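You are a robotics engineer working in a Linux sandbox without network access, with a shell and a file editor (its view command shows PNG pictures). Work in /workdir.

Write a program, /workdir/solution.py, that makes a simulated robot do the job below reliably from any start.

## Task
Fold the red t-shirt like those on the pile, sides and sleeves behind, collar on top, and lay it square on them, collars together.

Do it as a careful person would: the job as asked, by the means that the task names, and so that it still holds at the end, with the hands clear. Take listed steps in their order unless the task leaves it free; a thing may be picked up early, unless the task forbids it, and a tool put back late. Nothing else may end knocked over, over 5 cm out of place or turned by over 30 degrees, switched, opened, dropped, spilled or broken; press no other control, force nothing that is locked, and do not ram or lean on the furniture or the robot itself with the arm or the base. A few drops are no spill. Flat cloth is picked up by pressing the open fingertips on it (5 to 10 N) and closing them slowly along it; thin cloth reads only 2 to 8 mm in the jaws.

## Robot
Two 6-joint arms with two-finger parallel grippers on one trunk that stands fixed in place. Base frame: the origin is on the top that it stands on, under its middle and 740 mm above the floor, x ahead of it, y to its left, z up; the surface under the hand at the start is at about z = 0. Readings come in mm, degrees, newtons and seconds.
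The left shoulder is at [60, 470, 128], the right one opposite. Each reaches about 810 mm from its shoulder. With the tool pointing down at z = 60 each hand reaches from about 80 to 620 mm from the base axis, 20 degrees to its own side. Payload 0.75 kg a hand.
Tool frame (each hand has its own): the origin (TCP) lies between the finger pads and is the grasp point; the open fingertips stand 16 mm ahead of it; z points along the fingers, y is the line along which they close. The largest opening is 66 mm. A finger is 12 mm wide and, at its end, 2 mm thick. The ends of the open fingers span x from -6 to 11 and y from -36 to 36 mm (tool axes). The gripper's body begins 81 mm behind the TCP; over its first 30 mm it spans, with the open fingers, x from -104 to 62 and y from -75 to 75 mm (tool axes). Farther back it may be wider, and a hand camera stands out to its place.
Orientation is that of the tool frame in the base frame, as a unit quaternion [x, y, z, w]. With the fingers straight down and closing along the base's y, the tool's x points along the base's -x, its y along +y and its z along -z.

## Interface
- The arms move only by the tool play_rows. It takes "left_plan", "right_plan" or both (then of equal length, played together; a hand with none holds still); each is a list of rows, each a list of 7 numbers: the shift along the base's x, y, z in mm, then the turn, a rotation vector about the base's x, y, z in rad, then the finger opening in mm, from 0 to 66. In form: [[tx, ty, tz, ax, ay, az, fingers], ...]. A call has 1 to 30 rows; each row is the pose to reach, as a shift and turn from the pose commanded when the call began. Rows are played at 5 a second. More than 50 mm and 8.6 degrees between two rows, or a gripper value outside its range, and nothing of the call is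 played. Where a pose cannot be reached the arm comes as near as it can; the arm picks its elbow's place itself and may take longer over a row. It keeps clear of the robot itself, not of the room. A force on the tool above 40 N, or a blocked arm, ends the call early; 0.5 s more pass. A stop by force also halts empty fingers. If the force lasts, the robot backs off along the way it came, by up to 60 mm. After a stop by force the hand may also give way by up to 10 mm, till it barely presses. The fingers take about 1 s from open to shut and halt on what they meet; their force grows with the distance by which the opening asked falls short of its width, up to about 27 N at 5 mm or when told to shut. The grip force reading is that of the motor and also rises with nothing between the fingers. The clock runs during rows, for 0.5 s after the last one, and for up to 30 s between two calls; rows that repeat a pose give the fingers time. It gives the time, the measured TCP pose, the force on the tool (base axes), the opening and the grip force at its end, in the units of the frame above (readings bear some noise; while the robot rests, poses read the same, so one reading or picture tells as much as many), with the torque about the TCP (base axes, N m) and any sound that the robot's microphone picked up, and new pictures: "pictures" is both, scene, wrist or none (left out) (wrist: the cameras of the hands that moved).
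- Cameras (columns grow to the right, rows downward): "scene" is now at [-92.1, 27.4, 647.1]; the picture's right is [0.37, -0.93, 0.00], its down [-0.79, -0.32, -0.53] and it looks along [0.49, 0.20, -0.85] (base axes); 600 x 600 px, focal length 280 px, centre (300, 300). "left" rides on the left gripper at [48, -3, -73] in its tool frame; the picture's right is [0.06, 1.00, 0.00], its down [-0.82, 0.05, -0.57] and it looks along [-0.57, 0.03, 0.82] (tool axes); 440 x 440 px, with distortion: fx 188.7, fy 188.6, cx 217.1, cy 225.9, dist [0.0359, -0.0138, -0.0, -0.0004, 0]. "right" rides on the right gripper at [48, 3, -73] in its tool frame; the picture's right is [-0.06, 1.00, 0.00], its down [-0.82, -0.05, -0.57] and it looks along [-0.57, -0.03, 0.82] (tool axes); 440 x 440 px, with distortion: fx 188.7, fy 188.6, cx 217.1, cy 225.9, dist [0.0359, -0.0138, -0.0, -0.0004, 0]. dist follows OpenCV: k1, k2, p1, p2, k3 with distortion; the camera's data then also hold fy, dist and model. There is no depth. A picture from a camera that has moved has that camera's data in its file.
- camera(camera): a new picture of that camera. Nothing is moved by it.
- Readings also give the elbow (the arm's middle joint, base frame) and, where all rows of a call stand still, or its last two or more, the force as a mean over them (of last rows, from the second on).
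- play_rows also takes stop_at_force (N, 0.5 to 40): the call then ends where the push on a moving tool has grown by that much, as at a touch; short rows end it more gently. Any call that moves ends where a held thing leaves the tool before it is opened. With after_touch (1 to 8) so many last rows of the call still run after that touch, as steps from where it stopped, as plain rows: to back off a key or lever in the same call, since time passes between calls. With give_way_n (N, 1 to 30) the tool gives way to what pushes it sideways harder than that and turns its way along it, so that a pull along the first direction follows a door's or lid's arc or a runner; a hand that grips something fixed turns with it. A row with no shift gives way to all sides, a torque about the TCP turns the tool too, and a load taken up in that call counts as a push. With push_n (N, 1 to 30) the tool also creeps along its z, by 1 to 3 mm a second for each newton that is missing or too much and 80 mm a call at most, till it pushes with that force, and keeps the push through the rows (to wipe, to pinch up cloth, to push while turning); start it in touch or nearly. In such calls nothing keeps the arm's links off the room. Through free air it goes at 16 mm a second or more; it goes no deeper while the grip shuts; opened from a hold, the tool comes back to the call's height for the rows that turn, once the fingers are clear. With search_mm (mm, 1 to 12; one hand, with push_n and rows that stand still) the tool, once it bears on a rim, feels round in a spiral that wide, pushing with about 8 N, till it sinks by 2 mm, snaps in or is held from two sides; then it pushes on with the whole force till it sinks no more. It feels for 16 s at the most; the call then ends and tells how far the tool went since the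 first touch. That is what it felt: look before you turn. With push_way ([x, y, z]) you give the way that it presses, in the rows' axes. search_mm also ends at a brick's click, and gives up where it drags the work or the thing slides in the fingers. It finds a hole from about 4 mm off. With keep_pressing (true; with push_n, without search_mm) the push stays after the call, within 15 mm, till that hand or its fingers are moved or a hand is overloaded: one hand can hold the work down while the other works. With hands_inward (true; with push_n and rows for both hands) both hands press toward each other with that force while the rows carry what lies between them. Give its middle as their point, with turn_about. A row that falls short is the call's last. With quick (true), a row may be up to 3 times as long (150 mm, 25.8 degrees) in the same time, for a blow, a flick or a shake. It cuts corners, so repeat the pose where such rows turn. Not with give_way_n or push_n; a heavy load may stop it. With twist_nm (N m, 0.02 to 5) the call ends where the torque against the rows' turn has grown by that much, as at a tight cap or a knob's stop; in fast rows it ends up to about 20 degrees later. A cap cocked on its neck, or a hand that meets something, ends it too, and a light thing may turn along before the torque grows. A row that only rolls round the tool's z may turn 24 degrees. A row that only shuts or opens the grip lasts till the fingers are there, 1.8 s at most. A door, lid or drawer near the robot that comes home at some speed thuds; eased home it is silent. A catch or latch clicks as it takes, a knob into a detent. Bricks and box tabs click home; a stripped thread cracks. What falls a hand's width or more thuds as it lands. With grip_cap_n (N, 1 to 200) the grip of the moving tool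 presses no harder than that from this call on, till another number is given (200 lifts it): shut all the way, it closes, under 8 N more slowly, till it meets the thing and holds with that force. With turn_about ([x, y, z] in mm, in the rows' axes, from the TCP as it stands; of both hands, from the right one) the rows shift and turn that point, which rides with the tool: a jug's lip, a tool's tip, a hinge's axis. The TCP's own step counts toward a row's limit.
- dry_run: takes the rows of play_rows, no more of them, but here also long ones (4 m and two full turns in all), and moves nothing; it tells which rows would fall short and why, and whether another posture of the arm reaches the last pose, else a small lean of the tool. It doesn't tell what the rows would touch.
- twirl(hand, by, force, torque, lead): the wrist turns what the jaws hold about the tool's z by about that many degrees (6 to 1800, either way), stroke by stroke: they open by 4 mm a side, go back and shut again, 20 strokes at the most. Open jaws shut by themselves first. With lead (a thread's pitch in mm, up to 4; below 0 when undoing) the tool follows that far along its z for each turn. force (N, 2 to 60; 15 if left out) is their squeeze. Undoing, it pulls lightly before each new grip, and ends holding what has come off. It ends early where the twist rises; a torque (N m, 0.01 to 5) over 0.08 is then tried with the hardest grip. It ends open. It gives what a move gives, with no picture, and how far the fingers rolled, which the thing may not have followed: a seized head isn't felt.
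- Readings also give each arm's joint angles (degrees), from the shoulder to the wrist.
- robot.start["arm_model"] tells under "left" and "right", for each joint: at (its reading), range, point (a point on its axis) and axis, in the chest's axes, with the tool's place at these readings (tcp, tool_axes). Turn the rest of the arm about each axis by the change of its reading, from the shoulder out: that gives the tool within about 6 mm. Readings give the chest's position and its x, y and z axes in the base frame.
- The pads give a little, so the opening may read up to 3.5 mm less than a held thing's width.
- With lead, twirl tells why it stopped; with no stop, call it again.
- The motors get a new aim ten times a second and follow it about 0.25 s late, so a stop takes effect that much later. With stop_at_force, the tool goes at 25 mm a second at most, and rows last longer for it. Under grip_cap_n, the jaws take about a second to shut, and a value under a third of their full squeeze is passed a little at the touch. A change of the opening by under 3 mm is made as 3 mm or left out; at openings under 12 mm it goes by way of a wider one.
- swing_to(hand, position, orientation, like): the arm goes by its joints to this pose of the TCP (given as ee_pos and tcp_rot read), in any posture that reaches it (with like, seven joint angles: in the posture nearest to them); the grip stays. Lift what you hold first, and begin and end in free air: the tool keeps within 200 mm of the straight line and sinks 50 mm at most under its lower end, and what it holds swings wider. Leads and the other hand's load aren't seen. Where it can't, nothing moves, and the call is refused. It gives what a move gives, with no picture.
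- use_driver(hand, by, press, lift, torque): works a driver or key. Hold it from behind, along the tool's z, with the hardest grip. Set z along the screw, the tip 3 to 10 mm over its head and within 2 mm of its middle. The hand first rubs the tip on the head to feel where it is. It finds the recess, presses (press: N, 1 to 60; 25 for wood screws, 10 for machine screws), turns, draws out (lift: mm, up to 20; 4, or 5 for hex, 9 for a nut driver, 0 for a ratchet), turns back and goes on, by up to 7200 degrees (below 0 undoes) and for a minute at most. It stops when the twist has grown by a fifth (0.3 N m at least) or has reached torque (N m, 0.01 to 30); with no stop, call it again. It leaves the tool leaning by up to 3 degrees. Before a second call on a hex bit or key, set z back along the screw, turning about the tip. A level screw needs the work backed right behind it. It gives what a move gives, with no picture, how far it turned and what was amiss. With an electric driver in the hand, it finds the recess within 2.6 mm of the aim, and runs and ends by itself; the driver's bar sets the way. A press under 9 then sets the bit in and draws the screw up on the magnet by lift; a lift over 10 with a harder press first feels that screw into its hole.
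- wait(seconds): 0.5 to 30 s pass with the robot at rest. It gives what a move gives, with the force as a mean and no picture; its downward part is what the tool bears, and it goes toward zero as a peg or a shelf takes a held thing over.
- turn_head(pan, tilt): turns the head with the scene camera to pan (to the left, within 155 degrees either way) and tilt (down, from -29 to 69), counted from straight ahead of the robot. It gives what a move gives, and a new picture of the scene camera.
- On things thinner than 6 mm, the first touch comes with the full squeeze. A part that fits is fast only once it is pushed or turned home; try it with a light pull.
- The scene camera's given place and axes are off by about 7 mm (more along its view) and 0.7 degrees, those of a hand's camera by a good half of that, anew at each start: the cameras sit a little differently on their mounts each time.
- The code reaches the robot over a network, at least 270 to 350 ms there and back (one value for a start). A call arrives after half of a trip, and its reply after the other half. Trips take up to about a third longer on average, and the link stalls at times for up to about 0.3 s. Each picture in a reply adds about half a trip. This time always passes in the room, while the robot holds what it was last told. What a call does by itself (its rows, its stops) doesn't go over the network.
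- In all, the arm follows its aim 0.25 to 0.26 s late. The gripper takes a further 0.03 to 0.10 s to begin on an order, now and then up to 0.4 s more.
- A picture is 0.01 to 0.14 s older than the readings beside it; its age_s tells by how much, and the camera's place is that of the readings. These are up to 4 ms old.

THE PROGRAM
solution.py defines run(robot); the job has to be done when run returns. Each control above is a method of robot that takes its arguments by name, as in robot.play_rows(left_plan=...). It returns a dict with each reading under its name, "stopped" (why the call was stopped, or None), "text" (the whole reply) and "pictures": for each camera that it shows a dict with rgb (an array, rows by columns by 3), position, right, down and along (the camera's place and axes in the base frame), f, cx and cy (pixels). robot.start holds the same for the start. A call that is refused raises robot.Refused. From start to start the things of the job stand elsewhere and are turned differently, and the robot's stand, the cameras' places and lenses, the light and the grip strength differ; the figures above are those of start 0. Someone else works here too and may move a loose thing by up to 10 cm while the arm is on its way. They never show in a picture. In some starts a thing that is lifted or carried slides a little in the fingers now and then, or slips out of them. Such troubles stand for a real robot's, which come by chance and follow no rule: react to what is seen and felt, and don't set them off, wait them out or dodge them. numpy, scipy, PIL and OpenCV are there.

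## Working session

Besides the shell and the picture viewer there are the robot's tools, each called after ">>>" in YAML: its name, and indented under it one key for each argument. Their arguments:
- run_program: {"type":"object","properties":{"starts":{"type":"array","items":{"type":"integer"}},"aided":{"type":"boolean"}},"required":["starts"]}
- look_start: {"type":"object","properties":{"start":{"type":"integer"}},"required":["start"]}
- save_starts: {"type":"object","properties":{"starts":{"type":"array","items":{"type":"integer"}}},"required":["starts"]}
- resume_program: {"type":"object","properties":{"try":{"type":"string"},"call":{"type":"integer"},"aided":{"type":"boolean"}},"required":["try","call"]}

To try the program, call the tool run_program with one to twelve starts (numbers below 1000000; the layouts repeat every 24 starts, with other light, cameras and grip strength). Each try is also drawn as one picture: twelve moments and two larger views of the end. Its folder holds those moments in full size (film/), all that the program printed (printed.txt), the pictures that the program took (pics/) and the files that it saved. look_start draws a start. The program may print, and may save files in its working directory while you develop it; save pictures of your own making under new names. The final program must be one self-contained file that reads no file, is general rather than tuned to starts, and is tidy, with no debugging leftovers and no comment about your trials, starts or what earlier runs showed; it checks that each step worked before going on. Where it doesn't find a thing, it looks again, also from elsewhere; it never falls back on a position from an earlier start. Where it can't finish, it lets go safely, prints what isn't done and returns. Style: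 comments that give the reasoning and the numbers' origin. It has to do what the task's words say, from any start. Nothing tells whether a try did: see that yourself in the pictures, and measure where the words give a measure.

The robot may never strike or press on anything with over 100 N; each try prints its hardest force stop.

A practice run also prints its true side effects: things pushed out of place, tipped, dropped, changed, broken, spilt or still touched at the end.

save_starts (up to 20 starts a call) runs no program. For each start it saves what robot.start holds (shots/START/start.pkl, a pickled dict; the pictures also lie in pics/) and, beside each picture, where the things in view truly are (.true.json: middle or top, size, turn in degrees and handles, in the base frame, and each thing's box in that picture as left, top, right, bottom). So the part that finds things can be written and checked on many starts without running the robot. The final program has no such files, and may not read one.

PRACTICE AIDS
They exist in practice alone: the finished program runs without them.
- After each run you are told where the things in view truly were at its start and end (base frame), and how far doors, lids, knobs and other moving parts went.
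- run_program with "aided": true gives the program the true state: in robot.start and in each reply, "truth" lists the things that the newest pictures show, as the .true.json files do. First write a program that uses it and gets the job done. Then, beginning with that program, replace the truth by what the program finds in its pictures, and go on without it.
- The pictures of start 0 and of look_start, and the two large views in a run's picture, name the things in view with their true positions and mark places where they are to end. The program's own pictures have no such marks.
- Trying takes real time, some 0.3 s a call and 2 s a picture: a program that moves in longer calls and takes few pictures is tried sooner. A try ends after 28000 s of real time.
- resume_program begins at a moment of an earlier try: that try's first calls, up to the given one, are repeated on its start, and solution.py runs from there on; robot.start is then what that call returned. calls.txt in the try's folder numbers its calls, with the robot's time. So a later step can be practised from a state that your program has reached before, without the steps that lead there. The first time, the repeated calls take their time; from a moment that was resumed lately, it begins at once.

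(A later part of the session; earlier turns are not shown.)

View /workdir/out/a.png

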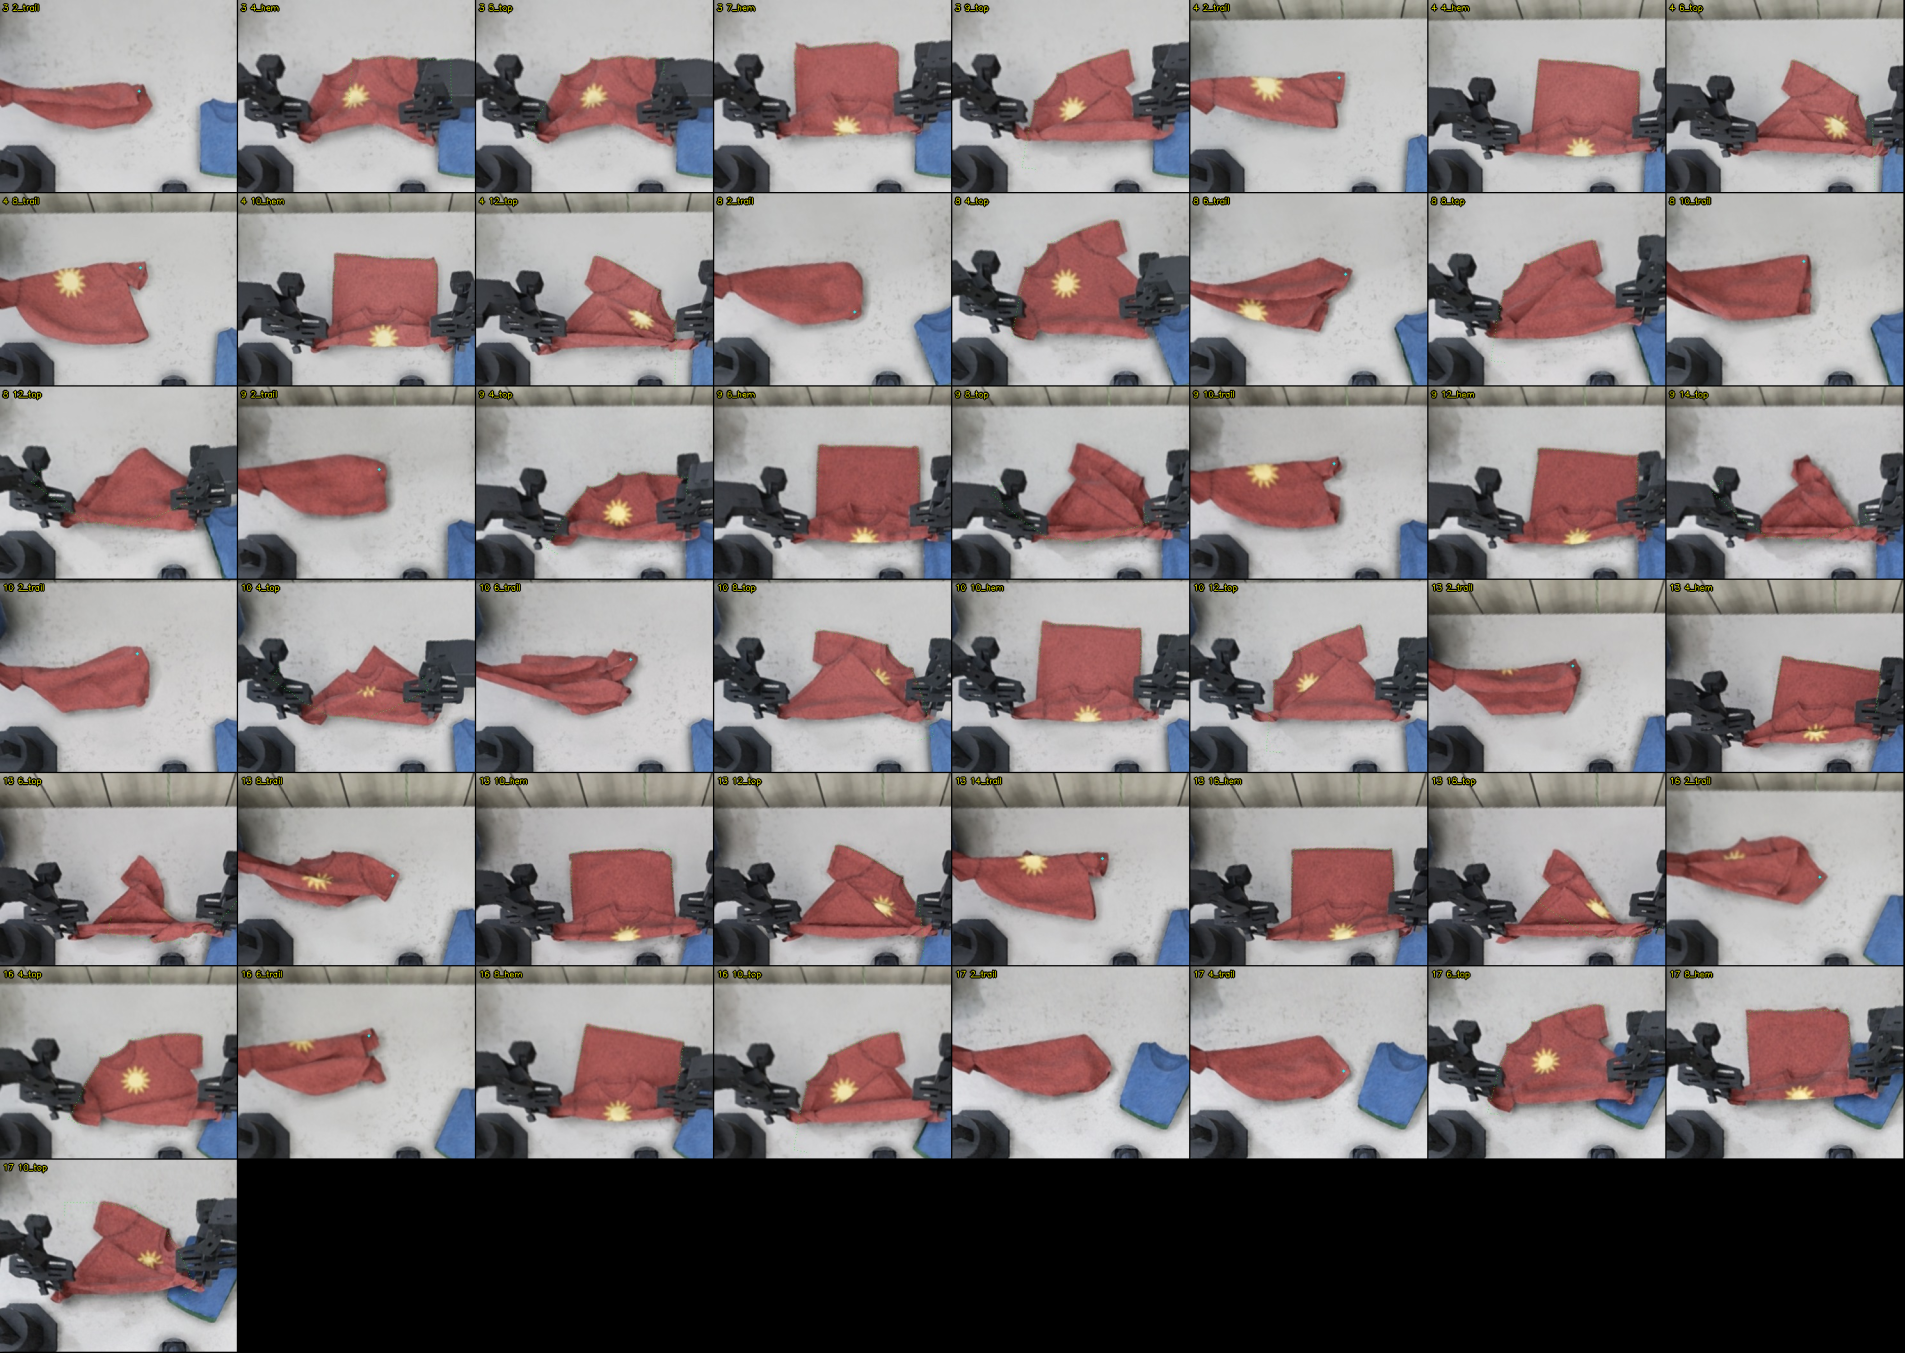

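```bash
cd /workdir; ls; wc -l src/*.py; cat src/a_head.py src/b_motion.py
```

```text
__pycache__
dev
out
pics
runs
shots
solution.py
src
start0
tools
   45 src/a_head.py
  219 src/b_motion.py
  170 src/c_vision.py
  123 src/d_shapes.py
  172 src/e_skills.py
  133 src/f_spread.py
  160 src/g_fold.py
   57 src/y_debug.py
   28 src/z_exp.py
   28 src/z_probe.py
 1135 total
"""Folds the red t-shirt like those on the pile and lays it on them.

Lengths are in mm and angles in degrees, in the base frame unless said otherwise.
"""
import math

import cv2
import numpy as np
from scipy import ndimage, optimize
from scipy.spatial.transform import Rotation

LEFT, RIGHT = HANDS = ('left', 'right')
OTHER = {LEFT: RIGHT, RIGHT: LEFT}
SIDE = {LEFT: 1, RIGHT: -1}


class Setback(Exception):
    """A step did not work, but the shirt can be taken up again."""


def unit(v):
    v = np.asarray(v, float)
    return v / (np.linalg.norm(v) + 1e-9)


def way(angle):
    return np.array([math.cos(math.radians(angle)), math.sin(math.radians(angle))])


def azimuth(v):
    return math.degrees(math.atan2(v[1], v[0]))


def wrap(angle, period=360):
    return (angle + period / 2) % period - period / 2


def dist(a, b):
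    return float(np.linalg.norm(np.asarray(a, float)[:2] - np.asarray(b, float)[:2]))


def at(xy, z):
    return np.array([xy[0], xy[1], z], float)


# ---------------------------------------------------------------- arms

SHOULDER = {LEFT: np.array([60., 470, 128]), RIGHT: np.array([60., -470, 128])}
UPPER_ARM, FOREARM, WRIST_TO_TCP = 306, 300, 200   # from robot.start['arm_model']
TCP_TO_TIP = 16
MAX_WRIST_REACH = 586   # leaves the elbow bent by 30 degrees
WRIST_PITCH = 10, 116   # straight, the wrist has to flip; its joint ends at 126
MAX_ROLL = 168          # the joint ends at 175
DOWN = Rotation.from_quat([0, 1, 0, 0])
# The hand's rail, its block, its camera and its wrist, as [x, y, z, radius] in tool axes.
HAND_BALLS = np.array([[0, 46, -84, 36], [0, -46, -84, 36], [-80, 0, -116, 30], [44, 0, -84, 22],
                       [0, 0, -140, 36], [0, 0, -200, 42]], float)
FOREARM_RADIUS = 30
# The robot's own parts, as dry_run finds them: [radius, height] of an arm's foot and
# shoulder and of the pole's foot; the head's pole leans back.
ARM_FOOT, POLE_FOOT, POLE_RADIUS, POLE_SLOPE = ([100, 95], [65, 180]), [50, 85], 22, -0.18
LEAST_ROOM = 14
WALL_DOUBT = 12   # how much nearer the wall may be than it looks


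def bearing(hand, p):
    return azimuth(np.asarray(p)[:2] - SHOULDER[hand][:2])


def radius(hand, p):
    return dist(p, SHOULDER[hand])


def norms(vectors):
    return np.linalg.norm(vectors, axis=-1)


def square_grid(half, step):
    marks = np.arange(-half, half + 1, step)
    return np.stack(np.meshgrid(marks, marks), -1).reshape(-1, 2)


def leaning(lean):
    lean = np.radians(lean)
    return Rotation.from_rotvec(np.stack([lean[..., 1], -lean[..., 0], 0 * lean[..., 0]], -1))


class Pose:
    """A hand's pose. tip is the point between the fingertips; yaw is the heading of the
    tool's -x, so the jaws close along yaw + 90; lean is how many degrees the fingers
    swing out of the vertical, toward x and y."""

    def __init__(self, hand, tip, yaw, lean=(0, 0), gap=0):
        self.hand, self.tip, self.gap = hand, np.array(tip, float), gap
        self.bearing = bearing(hand, tip)
        self.yaw, self.lean = yaw, np.array(lean, float)

    @classmethod
    def read(cls, hand, reply, gap):
        rotation = Rotation.from_quat(reply[hand + '_tcp_rot'])
        fingers = rotation.apply([0, 0, 1])
        lean = math.degrees(math.acos(np.clip(-fingers[2], -1, 1))) * unit(fingers[:2])
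        pose = cls(hand, np.array(reply[hand + '_ee_pos']) + TCP_TO_TIP * fingers, 0, lean, gap)
        heading = azimuth((leaning(lean).inv() * rotation).apply([-1, 0, 0]))
        pose.yaw = pose.bearing + wrap(heading - pose.bearing)
        return pose

    def rotation(self, lean=None):
        return leaning(self.lean if lean is None else lean) * (Rotation.from_rotvec([0, 0, math.radians(self.yaw)]) * DOWN)

    def tcp(self):
        return self.tip - self.rotation().apply([0, 0, TCP_TO_TIP])

    def balls(self, lean=None):
        """The middles of HAND_BALLS, for one lean or for many."""
        offsets = HAND_BALLS[:, :3] - [0, 0, TCP_TO_TIP]
        return self.tip + np.einsum('...ij,kj->...ki', self.rotation(lean).as_matrix(), offsets)

    def margins(self, leans, wall):
        """For each lean: what the arm has to spare in reach (mm) and wrist angle (degrees),
        and the least gap between the arm and the wall, the table or the robot."""
        balls, shoulder = self.balls(leans), SHOULDER[self.hand]
        wrist = balls[:, -1]
        fingers, span = (self.tip - wrist) / (TCP_TO_TIP + WRIST_TO_TCP), wrist - shoulder
        slope = np.arctan2(norms(span[:, :2]), span[:, 2]) + np.arccos(np.minimum(norms(span) / (UPPER_ARM + FOREARM), 1))
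        outward = span[:, :2] / norms(span[:, :2])[:, None]
        forearm, inward = (np.c_[np.sin(a)[:, None] * outward, np.cos(a)] for a in (slope, slope + np.pi / 2))
        pitch = np.degrees(np.arccos(np.clip((forearm * fingers).sum(1), -1, 1)))
        bent = np.degrees(np.arcsin(np.clip((inward * fingers).sum(1), -1, 1)))
        seen_from_tool = self.rotation(leans).inv().apply(forearm)
        turned = self.yaw - self.bearing
        roll = turned + wrap(np.degrees(np.arctan2(-seen_from_tool[:, 1], -seen_from_tool[:, 0])) - turned)
        spare = np.min([MAX_WRIST_REACH - norms(span), WRIST_PITCH[1] - pitch, bent - WRIST_PITCH[0],
                        MAX_ROLL + 3 - np.abs(roll)], axis=0)

        balls = np.concatenate([balls, wrist[:, None] - np.array([60, 120, 180])[:, None] * forearm[:, None]], 1)
        x, y, z = np.moveaxis(balls, -1, 0)
        post = lambda away, size: np.maximum(away - size[0], z - size[1])
        gaps = [wall - WALL_DOUBT - x, z - min(self.tip[2], PILE_HEIGHT), np.hypot(x - POLE_SLOPE * z, y) - POLE_RADIUS,
                post(np.hypot(x, y), POLE_FOOT), *(post(norms(balls[..., :2] - shoulder[:2]), size) for size in ARM_FOOT)]
        return spare, (np.min(gaps, axis=0) - np.r_[HAND_BALLS[:, 3], [FOREARM_RADIUS] * 3]).min(1)

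    def leaned_clear(self, wall):
        """The same pose, leaning just so much more as it takes to reach and to keep clear."""
        best = self.lean
        for offsets in (np.zeros((1, 2)), square_grid(96, 6), square_grid(5, 1)):
            leans = best + offsets
            spare, room = self.margins(leans, wall)
            cost = norms(leans - self.lean) + 10 * np.maximum(0, -spare) + 3 * np.maximum(0, LEAST_ROOM - room)
            if cost.min() == 0:
                return self
            best = leans[np.argmin(cost)]
        return Pose(self.hand, self.tip, self.yaw, best, self.gap)

    def gap_to(self, other):
        between = norms(self.balls()[:, None] - other.balls())
        return (between - HAND_BALLS[:, 3] - HAND_BALLS[:, 3:]).min()

    def toward(self, goal, part, swing=False):
        """Part of the way to the goal: straight, or swinging round the arm's foot."""
        mix = lambda a, b: a + part * (b - a)
        tip = mix(self.tip, goal.tip)
        if swing:
            out = mix(radius(self.hand, self.tip), radius(self.hand, goal.tip))
            tip[:2] = SHOULDER[self.hand][:2] + out * way(mix(self.bearing, goal.bearing))
        pose = Pose(self.hand, tip, mix(self.yaw, goal.yaw), mix(self.lean, goal.lean), goal.gap)
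        pose.yaw = pose.bearing + np.clip(pose.yaw - pose.bearing, -MAX_ROLL, MAX_ROLL)
        return pose

    def moved(self, by):
        return Pose(self.hand, self.tip + by, self.yaw, self.lean, self.gap)


def to(tip=None, yaw=None, lean=None, gap=None, by=None):
    """A hand's goal in one leg of a move; what is left out stays as it is. A new tip
    brings the fingers as upright as the arm allows, unless a lean is given."""
    return dict(tip=tip, yaw=yaw, lean=lean, gap=gap, by=by)


class Leg:
    """A stretch of a move: the hands' goals, at what mean speed, in how many rows at least.
    With swing the hands go round the arms' feet; with taut they keep their distance."""

    def __init__(self, goals=None, speed=500, rows=1, ease=False, swing=False, taut=False):
        self.goals, self.speed, self.rows = goals or {}, speed, rows
        self.ease, self.swing, self.taut = ease, swing, taut

    def between(self, start, end, part):
        row = {h: start[h].toward(end[h], part, self.swing) for h in start}
        if self.taut:
            span = lambda poses: poses[LEFT].tip - poses[RIGHT].tip
            length = (1 - part) * np.linalg.norm(span(start)) + part * np.linalg.norm(span(end))
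            short = length * unit(span(row)) - span(row)
            row = {h: row[h].moved(SIDE[h] * short / 2) for h in row}
        return row


class Arms:
    """Turns legs into rows. The soft joints rest off their command, so each move is
    reckoned from the measured pose and the error does not add up."""

    def __init__(self, robot):
        self.robot, self.reply, self.wall = robot, robot.start, 1000
        self.gap = {h: float(np.clip(robot.start[h + '_grip_width'], 0, 66)) for h in HANDS}

    def pose(self, hand):
        return Pose.read(hand, self.reply, self.gap[hand])

    def holds(self, hand):
        """Shut on nothing the jaws read 0.0; a single ply reads about 1 mm."""
        return self.gap[hand] == 0 and 0.3 < self.reply[hand + '_grip_width'] < 25

    def goal_pose(self, now, goal):
        pick = lambda key, default: default if goal[key] is None else goal[key]
        tip = pick('tip', now.tip + pick('by', 0))
        pose = Pose(now.hand, tip, pick('yaw', now.yaw), pick('lean', now.lean if goal['tip'] is None else (0, 0)),
                    pick('gap', now.gap))
        return pose.toward(pose, 1).leaned_clear(self.wall)

    def leg_rows(self, start, end, leg, quick):
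        max_step, max_turn = (140, 22) if quick else (46, 8)   # a little under the rows' limits
        length = max(np.linalg.norm(end[h].tip - start[h].tip) for h in start)
        count = max(leg.rows, math.ceil(5 * length / leg.speed))
        while True:
            parts = np.linspace(0, 1, count + 1)
            if leg.ease:
                parts = (1 - np.cos(np.pi * parts)) / 2
            rows = [start] + [{h: pose.leaned_clear(self.wall) for h, pose in leg.between(start, end, p).items()}
                              for p in parts[1:]]
            over = max(max(np.linalg.norm(b[h].tcp() - a[h].tcp()) / max_step,
                           math.degrees((b[h].rotation() * a[h].rotation().inv()).magnitude()) / max_turn)
                       for a, b in zip(rows, rows[1:]) for h in start)
            if over <= 1 or count >= 60:
                return rows[1:]
            count = max(count + 1, min(math.ceil(count * over), 2 * count + 4))

    def move(self, *legs, pictures=None, **options):
        """Plays the legs; tells whether they were played to the end."""
        quick = not options
        hands = [h for h in HANDS if any(h in leg.goals for leg in legs)]
        now, rows = {h: self.pose(h) for h in hands}, []
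        anchor = now
        for leg in legs:
            end = {h: self.goal_pose(now[h], leg.goals.get(h, to())) for h in hands}
            rows += self.leg_rows(now, end, leg, quick)
            now = end
        while rows:
            played, rows = rows[:30], rows[30:]
            call = {h + '_plan': [[float(v) for v in (*(row[h].tcp() - anchor[h].tcp()),
                                                      *(row[h].rotation() * anchor[h].rotation().inv()).as_rotvec(),
                                                      row[h].gap)] for row in played] for h in hands}
            if quick:
                call['quick'] = True
            if pictures and not rows:
                call['pictures'] = pictures
            self.reply = self.robot.play_rows(**call, **options)
            anchor = played[-1]
            self.gap.update({h: anchor[h].gap for h in hands})
            if self.reply['stopped'] or 'out of reach' in self.reply['text']:
                log('stopped', self.reply['stopped'], [l for l in self.reply['text'].split('\n') if 'reach' in l or 'stop' in l])
                return False
        return True
```

```bash
cd /workdir; cat src/c_vision.py src/d_shapes.py
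```

```text
# ---------------------------------------------------------------- pictures

# Pictures are laid flat on a grid over the table: ahead is up, left is left.
CELL = 2.0
GRID_X, GRID_Y = np.meshgrid(np.arange(720, -220, -CELL), np.arange(780, -480, -CELL), indexing='ij')
GRID = np.stack([GRID_X, GRID_Y], -1)


def to_cell(p):
    """[x, y] to [column, row]."""
    return (GRID[0, 0] - np.asarray(p, float)[..., :2])[..., ::-1] / CELL


def from_cell(c):
    return GRID[0, 0] - CELL * np.asarray(c, float)[..., ::-1]


def sample(grid, p):
    cell = to_cell(p)
    return ndimage.map_coordinates(grid, [cell[..., 1], cell[..., 0]], order=1, mode='nearest', output=np.float32)


def disc(size):
    return cv2.getStructuringElement(cv2.MORPH_ELLIPSE, (int(size) | 1,) * 2)


def morph(mask, operation, mm):
    return cv2.morphologyEx(mask.astype(np.uint8), operation, disc(mm / CELL)) > 0


def depth_inside(mask):
    """Signed distance to the mask's edge, positive inside."""
    measure = lambda m: cv2.distanceTransform(m.astype(np.uint8), cv2.DIST_L2, 5)
    return CELL * np.where(mask, measure(mask) - 0.5, 0.5 - measure(~mask))


def paint(polygon):
    mask = np.zeros(GRID_X.shape, np.uint8)
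    cv2.fillPoly(mask, [np.round(16 * to_cell(polygon)).astype(np.int32)], 1, shift=4)
    return mask > 0


def blobs(mask, least_area=0):
    """The mask's connected parts, largest first."""
    _, labels, stats, _ = cv2.connectedComponentsWithStats(mask.astype(np.uint8))
    order = 1 + np.argsort(-stats[1:, cv2.CC_STAT_AREA])
    return [labels == k for k in order if stats[k, cv2.CC_STAT_AREA] * CELL ** 2 >= least_area]


def project(camera, points):
    """Pixels of points, and how far before the lens these lie."""
    ray = points - np.asarray(camera['position'], float)
    depth = ray @ np.asarray(camera['along'], float)
    xy = np.stack([ray @ np.asarray(camera[k], float) for k in ('right', 'down')], -1)
    xy /= np.maximum(depth, 1e-3)[..., None]
    if camera.get('dist') is not None:
        r2 = np.minimum((xy ** 2).sum(-1), 2.5)
        xy *= (1 + camera['dist'][0] * r2 + camera['dist'][1] * r2 ** 2)[..., None]
    return camera['f'] * xy + [camera['cx'], camera['cy']], depth


class View:
    """A picture as if all in it lay at one height, sorted by colour."""

    def __init__(self, camera, height=3.0, table=None):
        self.camera, self.table = camera, table
        pixel, depth = project(camera, np.dstack([GRID, np.full(GRID_X.shape, height)]))
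        rows, columns = camera['rgb'].shape[:2]
        self.seen = (depth > 20) & (pixel > 1).all(-1) & (pixel < [columns - 2, rows - 2]).all(-1)
        pixel = np.clip(pixel, -9, 9999).astype(np.float32)
        rgb = cv2.GaussianBlur(camera['rgb'], (0, 0), 0.6)
        rgb = cv2.remap(rgb, pixel[..., 0], pixel[..., 1], cv2.INTER_LINEAR).astype(np.float32) + 3
        on_table = self.seen & (table.mask if table else (np.abs(GRID_X - 220) < 250) & (np.abs(GRID_Y) < 400))
        self.rgb = rgb / self.white(rgb[on_table])
        red, green, blue = np.moveaxis(self.rgb, -1, 0)
        self.bright = self.rgb.max(-1)
        self.vivid = 1 - self.rgb.min(-1) / self.bright
        # The shirt's red is 0.6 short of green and blue; half of that marks its edge.
        warm = self.seen & (blue < 0.69 * red) & (self.bright > 0.12)
        self.red = warm & (green < 0.69 * red)
        self.yellow = warm & ~self.red & (blue < 0.72 * green) & (green < 1.05 * red) & (self.bright > 0.4)
        self.cloth = self.find_cloth(table.mask) if table else None
        # The black arms may hide cloth; the thin shadow round the cloth does not.
        dark = morph((self.bright < 0.42) & (self.vivid < 0.45) & ~warm, cv2.MORPH_OPEN, 14)
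        self.known = self.seen & ~morph(dark, cv2.MORPH_DILATE, 10)

    @staticmethod
    def white(colours):
        """The bare table's colour, which takes out the light's and the camera's cast."""
        pale = colours[colours.min(-1) > 0.62 * colours.max(-1)]
        if len(pale) < 200:
            return np.full(3, 200, np.float32)
        level = pale.mean(-1)
        return np.median(pale[level >= 0.75 * np.percentile(level, 90)], axis=0)

    def find_cloth(self, table):
        both = morph((self.red | self.yellow) & table, cv2.MORPH_CLOSE, 6)
        cloth = np.zeros_like(both)
        for blob in blobs(both, 150):
            if (blob & self.red).sum() > 0.3 * blob.sum():   # the print is yellow, but so is the soap
                cloth |= blob
        for hole in blobs(ndimage.binary_fill_holes(cloth) & ~cloth):
            if hole.sum() * CELL ** 2 < 1500:
                cloth |= hole
        return cloth


class Table:
    """The table's near and far edges, which run along y; the wall stands at the far one."""

    def __init__(self, view):
        columns = (GRID_Y[0] > -200) & (GRID_Y[0] < 420)
        xs = GRID_X[:, 0]
        pale = np.where(view.seen & (view.vivid < 0.25), view.bright, 0)[:, columns]
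        level = np.percentile(pale, 75, axis=1)
        far = np.median(np.where(view.seen, view.rgb[..., 2], 0)[:, columns], axis=1)
        step = np.roll(far, -3) - np.roll(far, 3)
        self.far = float(xs[np.argmax(np.where((xs > 420) & (xs < 708), step, -1))])
        bare = xs[(xs < 0) & (level < 0.45)]
        self.near = float(bare.max() if len(bare) else xs.min())
        self.mask = (GRID_X > self.near + 8) & (GRID_X < self.far + 25)


def outline(mask):
    """The edge of the mask's largest part, as points 2 mm apart, anticlockwise."""
    contours = cv2.findContours(mask.astype(np.uint8), cv2.RETR_EXTERNAL, cv2.CHAIN_APPROX_NONE)[0]
    if not contours:
        return np.zeros((0, 2))
    points = from_cell(max(contours, key=cv2.contourArea)[:, 0])
    points = ndimage.gaussian_filter1d(points, 1.0, axis=0, mode='wrap')
    if cv2.contourArea(points.astype(np.float32), oriented=True) < 0:
        points = points[::-1]
    return resample(np.vstack([points, points[:1]]), 2)


def resample(line, step):
    line = np.asarray(line, float)
    run = np.r_[0, np.cumsum(np.linalg.norm(np.diff(line, axis=0), axis=1))]
    marks = np.arange(0, run[-1], step)
    return np.stack([np.interp(marks, run, line[:, k]) for k in (0, 1)], -1)


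class Corner:
    def __init__(self, point, inward, bend, sides):
        self.point, self.inward, self.bend, self.sides = point, inward, bend, sides


def corners(view, span=20, least_bend=40):
    """Where the cloth's edge bends outward, with the lengths of straight edge to each side."""
    edge = outline(view.cloth)
    k = span // 2
    if len(edge) < 6 * k:
        return []
    back, ahead = edge - np.roll(edge, k, 0), np.roll(edge, -k, 0) - edge
    bend = np.degrees(np.arctan2(back[:, 0] * ahead[:, 1] - back[:, 1] * ahead[:, 0], (back * ahead).sum(1)))
    clear = ndimage.minimum_filter1d(sample(view.known, edge) > 0.5, k + 1, mode='wrap')
    peaks = (bend == ndimage.maximum_filter1d(bend, 2 * k + 1, mode='wrap')) & (bend > least_bend) & clear

    def straight(i, sense):
        side = edge[(i + sense * np.arange(2, 100)) % len(edge)]
        for n in range(6, len(side)):
            along = unit(side[n] - side[0])
            if np.abs((side[:n] - side[0]) @ [-along[1], along[0]]).max() > 4 + 0.06 * n:
                break
        return 2 * n

    return [Corner(edge[i], unit(unit(ahead[i]) - unit(back[i])), bend[i], (straight(i, -1), straight(i, 1)))
            for i in np.flatnonzero(peaks)]


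# ---------------------------------------------------------------- shapes

# The flat shirt, measured in pictures: [down from the neck's corners, across from the middle].
NECK, SHOULDER_SEAM, SLEEVE_TIP, CUFF_END, ARMPIT, HEM_CORNER = (
    np.array(p, float) for p in ([0, 53], [44, 137], [111, 247], [196, 195], [185, 163], [437, 155]))
PRINT = np.array([114., 0])   # the yellow sun on the chest
LENGTH = HEM_CORNER[0]
MIRROR = np.array([1, -1])
COLLAR = [[12, 0], [9, 30], NECK, [11, 64]]


def both_sides(half):
    """A symmetric outline, anticlockwise, from its half that starts at the neck's middle."""
    half = np.array(half, float)
    return np.vstack([half[::-1], half[1:] * MIRROR])


SHIRT = both_sides([*COLLAR, SHOULDER_SEAM, SLEEVE_TIP, CUFF_END, ARMPIT, HEM_CORNER, [LENGTH + 3, 0]])
SHIRT_TOP = both_sides([*COLLAR, SHOULDER_SEAM, SLEEVE_TIP, (SLEEVE_TIP + CUFF_END) / 2])
CREASE = 86   # the side folds; the shirts on the pile are 177 wide, their rounded edges included
# The lower body, seen from the middle of the hem.
SHIRT_HEM = both_sides([[0, 0], [3, 155], [130, 159]])
ONE_SIDE_IN = np.array([[LENGTH, CREASE + 3], [22, CREASE + 3], *COLLAR[::-1],
                        *MIRROR * np.array([*COLLAR[1:], SHOULDER_SEAM, SLEEVE_TIP, CUFF_END, ARMPIT, HEM_CORNER]),
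                        [LENGTH, CREASE + 3]], float)
STRIP = both_sides([*COLLAR, [18, 84], [28, 89], [LENGTH - 4, 89], [LENGTH, 0]])
FOLDED = both_sides([*COLLAR, [18, 84], [28, 89], [205, 86], [214, 74], [217, 0]])


class Frame:
    """Where a shape lies: the middle between the neck's corners, and the way to the hem."""

    def __init__(self, origin, angle):
        self.origin, self.angle = np.array(origin, float), wrap(angle)
        self.axes = np.array([way(angle), way(angle + 90)])

    def place(self, p):
        return self.origin + np.asarray(p, float) @ self.axes

    def local(self, p):
        return (np.asarray(p, float)[..., :2] - self.origin) @ self.axes.T


class Matcher:
    """Fits an outline to the edge of a mask; hidden stretches count as half right."""
    FAR = 12.0

    def __init__(self, mask, known, shape):
        self.depth, self.known, self.mask = depth_inside(mask), known.astype(np.float32), mask
        self.points = resample(shape, 8)
        along = np.gradient(self.points, axis=0)
        self.inward = along[:, ::-1] * [-1, 1] / np.linalg.norm(along, axis=1)[:, None]

    def errors(self, frame):
        points, inner = frame.place(self.points), frame.place(self.points + 10 * self.inward)
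        error = np.maximum(np.abs(sample(self.depth, points)), 6 - sample(self.depth, inner))
        return np.minimum(error, self.FAR), sample(self.known, points) > 0.5

    def cost(self, frame):
        error, seen = self.errors(frame)
        return float(np.where(seen, error, self.FAR / 2).mean())

    def polish(self, frame):
        middle = self.points.mean(0)
        pivot = frame.place(middle)

        def moved(x):
            turned = Frame(pivot + x[:2], frame.angle + x[2] / 2.5)
            return Frame(turned.place(-middle), turned.angle)
        best = optimize.minimize(lambda x: self.cost(moved(x)), np.zeros(3), method='Nelder-Mead',
                                 options=dict(initial_simplex=np.vstack([np.zeros(3), 9 * np.eye(3)]) - 2,
                                              xatol=0.3, fatol=0.01, maxfev=150))
        return moved(best.x)

    def search(self):
        """Tries the shape's origin at each place of the edge and polishes the likeliest."""
        edge = outline(self.mask)
        if len(edge) < 100:
            return None
        across = np.roll(edge, 30, 0) - np.roll(edge, -30, 0)
        sunk = self.points[np.argmin(np.abs(self.points[:, 1]) + self.points[:, 0]), 0]
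        guesses = [Frame(edge[i] - sunk * way(azimuth(across[i]) - 90), azimuth(across[i]) - 90 + turn)
                   for i in range(0, len(edge), 4) for turn in (-9, 0, 9)]
        return min((self.polish(f) for f in sorted(guesses, key=self.cost)[:8]), key=self.cost)


PILE_HEIGHT = 40   # two folded shirts


def find_pile(camera, table):
    """The top shirt of the pile, and the mean error of its fit."""
    view = View(camera, PILE_HEIGHT, table)
    red, green, blue = np.moveaxis(view.rgb, -1, 0)
    mask = table.mask & view.seen & (blue > 1.5 * red) & (blue > 1.12 * green) & (view.bright > 0.2)
    fits = []
    for blob in blobs(morph(mask, cv2.MORPH_CLOSE, 8), 15000):
        hidden = ~view.known | morph(view.cloth, cv2.MORPH_DILATE, 10)
        matcher = Matcher(blob, ~hidden | morph(blob, cv2.MORPH_ERODE, 10), FOLDED)
        frame = matcher.search()
        if frame:
            fits.append((matcher.cost(frame), frame))
    return min(fits, key=lambda fit: fit[0], default=(Matcher.FAR, None))[::-1]


def register(scene, close, spot, guess, width=45, reach=44):
    """By how much the cloth round spot lies shifted in a hand's view, or None."""
    signed = lambda view: np.where(view.cloth, 1, np.where(view.known, -1, 0)).astype(np.float32)
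    half, slack = int(2.2 * width / CELL), int(reach / CELL)
    cut = lambda grid, p, n: cv2.getRectSubPix(grid, (2 * n + 1,) * 2, tuple(float(v) for v in to_cell(p)))
    bell = np.exp(-(np.arange(-half, half + 1) * CELL / width) ** 2 / 2)
    weight = np.outer(bell, bell).astype(np.float32)
    patch, field = cut(signed(scene), spot, half) * weight, cut(signed(close), spot + guess, half + slack)
    overlap = cv2.matchTemplate(np.abs(field), np.abs(patch), cv2.TM_CCORR)
    agree = cv2.matchTemplate(field, patch, cv2.TM_CCORR) / np.maximum(overlap, 0.15 * weight.sum())
    steps = np.arange(-slack, slack + 1) * CELL
    # Along a straight edge nothing tells; there the guess holds.
    score = agree - 0.05 * (steps[:, None] ** 2 + steps[None] ** 2) / 30 ** 2
    row, column = np.unravel_index(np.argmax(score), score.shape)
    if agree[row, column] < 0.7:
        return None
    return guess - np.array([steps[row], steps[column]])
```

```bash
cd /workdir; cat src/e_skills.py
```

```text
# ---------------------------------------------------------------- seeing and taking hold

HEAD = dict(pan=15, tilt=55)   # shows the table from the left arm's foot to the pile
PARKED = {LEFT: (250, 590, 210), RIGHT: (230, -430, 210)}   # out of the head camera's way
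TRAVEL_HEIGHT = 125   # over the heap, the pile and the bowl
HOVER = 40            # near enough to aim, far enough to see round the fingers
PRESS = 6             # N


class Grip:
    """A place to pinch. The jaws close along `closing`, give or take `slack` degrees, at
    the hand's `yaw` if they can. The cloth lies `thick` on a `floor`; `width` is how much
    of its edge is used to find the place again."""

    def __init__(self, spot, closing, slack=25, gap=48, yaw=None, floor=0, thick=6, width=45, rolls=(0,)):
        self.spot, self.closing, self.slack, self.gap = np.array(spot, float), closing, slack, gap
        self.yaw, self.floor, self.thick, self.width, self.rolls = yaw, floor, thick, width, rolls

    @classmethod
    def on(cls, corner, hand, inset, slack):
        heading = azimuth(corner.inward)
        return cls(corner.point + inset * corner.inward, heading, slack, yaw=heading + 90 * SIDE[hand], width=35)


class Worker:
    """Looks, pinches and lets go. Places are as the head camera sees them."""

    def __init__(self, robot):
        self.robot, self.arms = robot, Arms(robot)
        self.table = self.pile = None
        self.sightings = []

    def picture(self, name='scene'):
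        pictures = self.arms.reply.get('pictures') or {}
        return pictures.get(name) or self.robot.camera(camera=name)['pictures'][name]

    def look(self, height=3.0):
        return View(self.picture(), height, self.table)

    def survey(self):
        self.arms.reply = self.robot.turn_head(**HEAD)
        self.table = Table(View(self.picture()))
        self.arms.wall = self.table.far
        self.park(LEFT, RIGHT)
        self.pile, error = find_pile(self.picture(), self.table)
        log('table', self.table.near, self.table.far, 'pile', self.pile.origin.round(), round(self.pile.angle), round(error, 1))

    def floor_at(self, spot):
        on_pile = cv2.pointPolygonTest(self.pile.place(FOLDED).astype(np.float32), tuple(map(float, spot[:2])), True)
        return PILE_HEIGHT if on_pile > -20 else 0

    def shift(self, hand, spot):
        """Arm and head camera disagree by up to 25 mm. This is what the hands' cameras have
        shown of that so far, carried over to spot: a share common to both arms, a share of
        each arm, and one that changes over the table."""
        def alike(hand_a, a, hand_b, b):
            return 80 + (hand_a == hand_b) * (50 + 70 * math.exp(-(dist(a, b) / 260) ** 2 / 2))
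        if not self.sightings:
            return np.zeros(2)
        among = [[alike(*a[:2], *b[:2]) for b in self.sightings] for a in self.sightings]
        weights = np.linalg.solve(among + 12 * np.eye(len(among)), [alike(hand, spot, *s[:2]) for s in self.sightings])
        return weights @ [s[2] for s in self.sightings]

    def aim(self, hand, spot, z):
        return at(np.asarray(spot)[:2] + self.shift(hand, spot), z)

    def place_of(self, hand):
        tip = self.arms.pose(hand).tip
        return at(tip[:2] - self.shift(hand, tip), tip[2])

    def span(self):
        return float(np.linalg.norm(self.place_of(LEFT) - self.place_of(RIGHT)))

    def pinch_poses(self, hand, grip):
        """The poses for a grip, each with its drawback, best first. Both fingertips must
        meet the cloth together, so the hand leans only about the line of closing."""
        tip = self.aim(hand, grip.spot, grip.floor)
        heading = bearing(hand, tip)
        swings = np.arange(-56, 57, 7)
        found = []
        for turn in np.linspace(-grip.slack, grip.slack, 3 + 2 * int(grip.slack / 12)):
            for side in (90, -90):
                roll = wrap(grip.closing + turn + side - heading)
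                most = max(abs(roll + later) for later in grip.rolls)
                if most > MAX_ROLL:
                    continue
                yaw = heading + roll
                wish = most if grip.yaw is None else 3 * abs(wrap(yaw - grip.yaw))
                leans = swings[:, None] * way(yaw)
                for lean, spare, room in zip(leans, *Pose(hand, tip, yaw).margins(leans, self.arms.wall)):
                    if spare > 0 and room > LEAST_ROOM:
                        drawback = 0.6 * abs(turn) + norms(lean) + 0.08 * wish + 2 * max(0, 30 - room)
                        found.append((drawback, Pose(hand, tip, yaw, lean, grip.gap)))
        return sorted(found, key=lambda pair: pair[0])

    def choose_poses(self, grips):
        """The best poses for the grips in which the hands keep clear of each other."""
        options = [self.pinch_poses(h, grips[h])[:90] if h in grips else [(0, self.arms.pose(h))] for h in HANDS]
        pairs = sorted(((a[0] + b[0], a[1], b[1]) for a in options[0] for b in options[1]), key=lambda t: t[0])
        for _, left, right in pairs:
            if left.gap_to(right) > 25:
                return {pose.hand: pose for pose in (left, right) if pose.hand in grips}
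        return None

    def travel(self, poses, pictures=None):
        """Up, round the arms' feet and down to the poses."""
        high = max([TRAVEL_HEIGHT] + [p.tip[2] for p in poses.values()])
        up = {h: to(by=[0, 0, max(0, TRAVEL_HEIGHT - self.arms.pose(h).tip[2])]) for h in poses}
        goal = lambda p, z: to(at(p.tip, z), p.yaw, p.lean, p.gap)
        return self.arms.move(Leg(up), Leg({h: goal(p, high) for h, p in poses.items()}, 600, swing=True),
                              Leg({h: goal(p, p.tip[2]) for h, p in poses.items()}, 400), pictures=pictures)

    def park(self, *hands):
        self.travel({h: Pose(h, PARKED[h], bearing(h, PARKED[h]), gap=48) for h in hands}, 'scene')

    def pinch(self, view, grips, tries=2):
        """Pinches the cloth of the view with each hand that has a grip."""
        for _ in range(tries):
            self.try_pinch(view, grips)
            grips = {h: grip for h, grip in grips.items() if not self.arms.holds(h)}
            if not grips:
                return
            self.let_go(*grips)
        raise Setback('the fingers shut on nothing')

    def try_pinch(self, view, grips):
        poses = self.choose_poses(grips)
        if not poses:
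            raise Setback('the hands cannot reach the cloth')
        if not self.travel({h: p.moved([0, 0, HOVER + grips[h].thick - 6]) for h, p in poses.items()}, 'wrist'):
            raise Setback('the way to the cloth was not free')
        for hand, grip in grips.items():
            close = View(self.picture(hand), grip.floor + grip.thick / 2, self.table)
            shift = register(view, close, grip.spot, self.shift(hand, grip.spot), grip.width)
            log('pinch', hand, grip.spot.round(), 'closing', round(grip.closing), 'yaw', round(poses[hand].yaw), poses[hand].lean.round(), 'guess', self.shift(hand, grip.spot).round(), 'shift', None if shift is None else shift.round())
            snap_pinch(view, close, grip, poses[hand], shift)
            if shift is None:
                raise Setback('the cloth is not where it was seen')
            self.sightings.append((hand, grip.spot, shift))
            poses[hand].tip[:2] = grip.spot + shift
        above = lambda z: {h: to(p.tip + [0, 0, z + grips[h].thick / 2], p.yaw, p.lean) for h, p in poses.items()}
        pressed = self.arms.move(Leg(above(18)), Leg(above(2)), Leg(rows=4), Leg({h: to(gap=0) for h in poses}), Leg(),
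                                 push_n=PRESS, push_way=[0, 0, -1])
        state(self, 'pinched', *grips)
        if not pressed:
            raise Setback('the fingers did not get down to the cloth')

    def let_go(self, *hands, pictures=None):
        self.arms.move(Leg({h: to(gap=48) for h in hands}), Leg({h: to(by=[0, 0, 60]) for h in hands}, 200), pictures=pictures)

    def check_hold(self, *hands):
        if not all(self.arms.holds(h) for h in hands):
            raise Setback('the cloth slipped out')

    def carry(self, *legs, pictures=None):
        """A move with the cloth in both hands."""
        if not self.arms.move(*legs, pictures=pictures):
            raise Setback('the hands were held up')
        self.check_hold(LEFT, RIGHT)

    def both(self, middle, heading, span, z, twist=(-90, -90), lean=(0, 0)):
        """Goals for the hands as the ends of a level line that runs from the right one to
        the left. twist is each hand's yaw less that heading."""
        ends = {h: np.asarray(middle)[:2] + SIDE[h] * span / 2 * way(heading) for h in HANDS}
        return {h: to(self.aim(h, ends[h], z), heading + t, lean) for h, t in zip(HANDS, twist)}

    def fit(self, view, shape, guess):
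        matcher = Matcher(view.cloth, view.known, shape)
        frame = matcher.polish(matcher.polish(guess))
        return frame, matcher.cost(frame)
```

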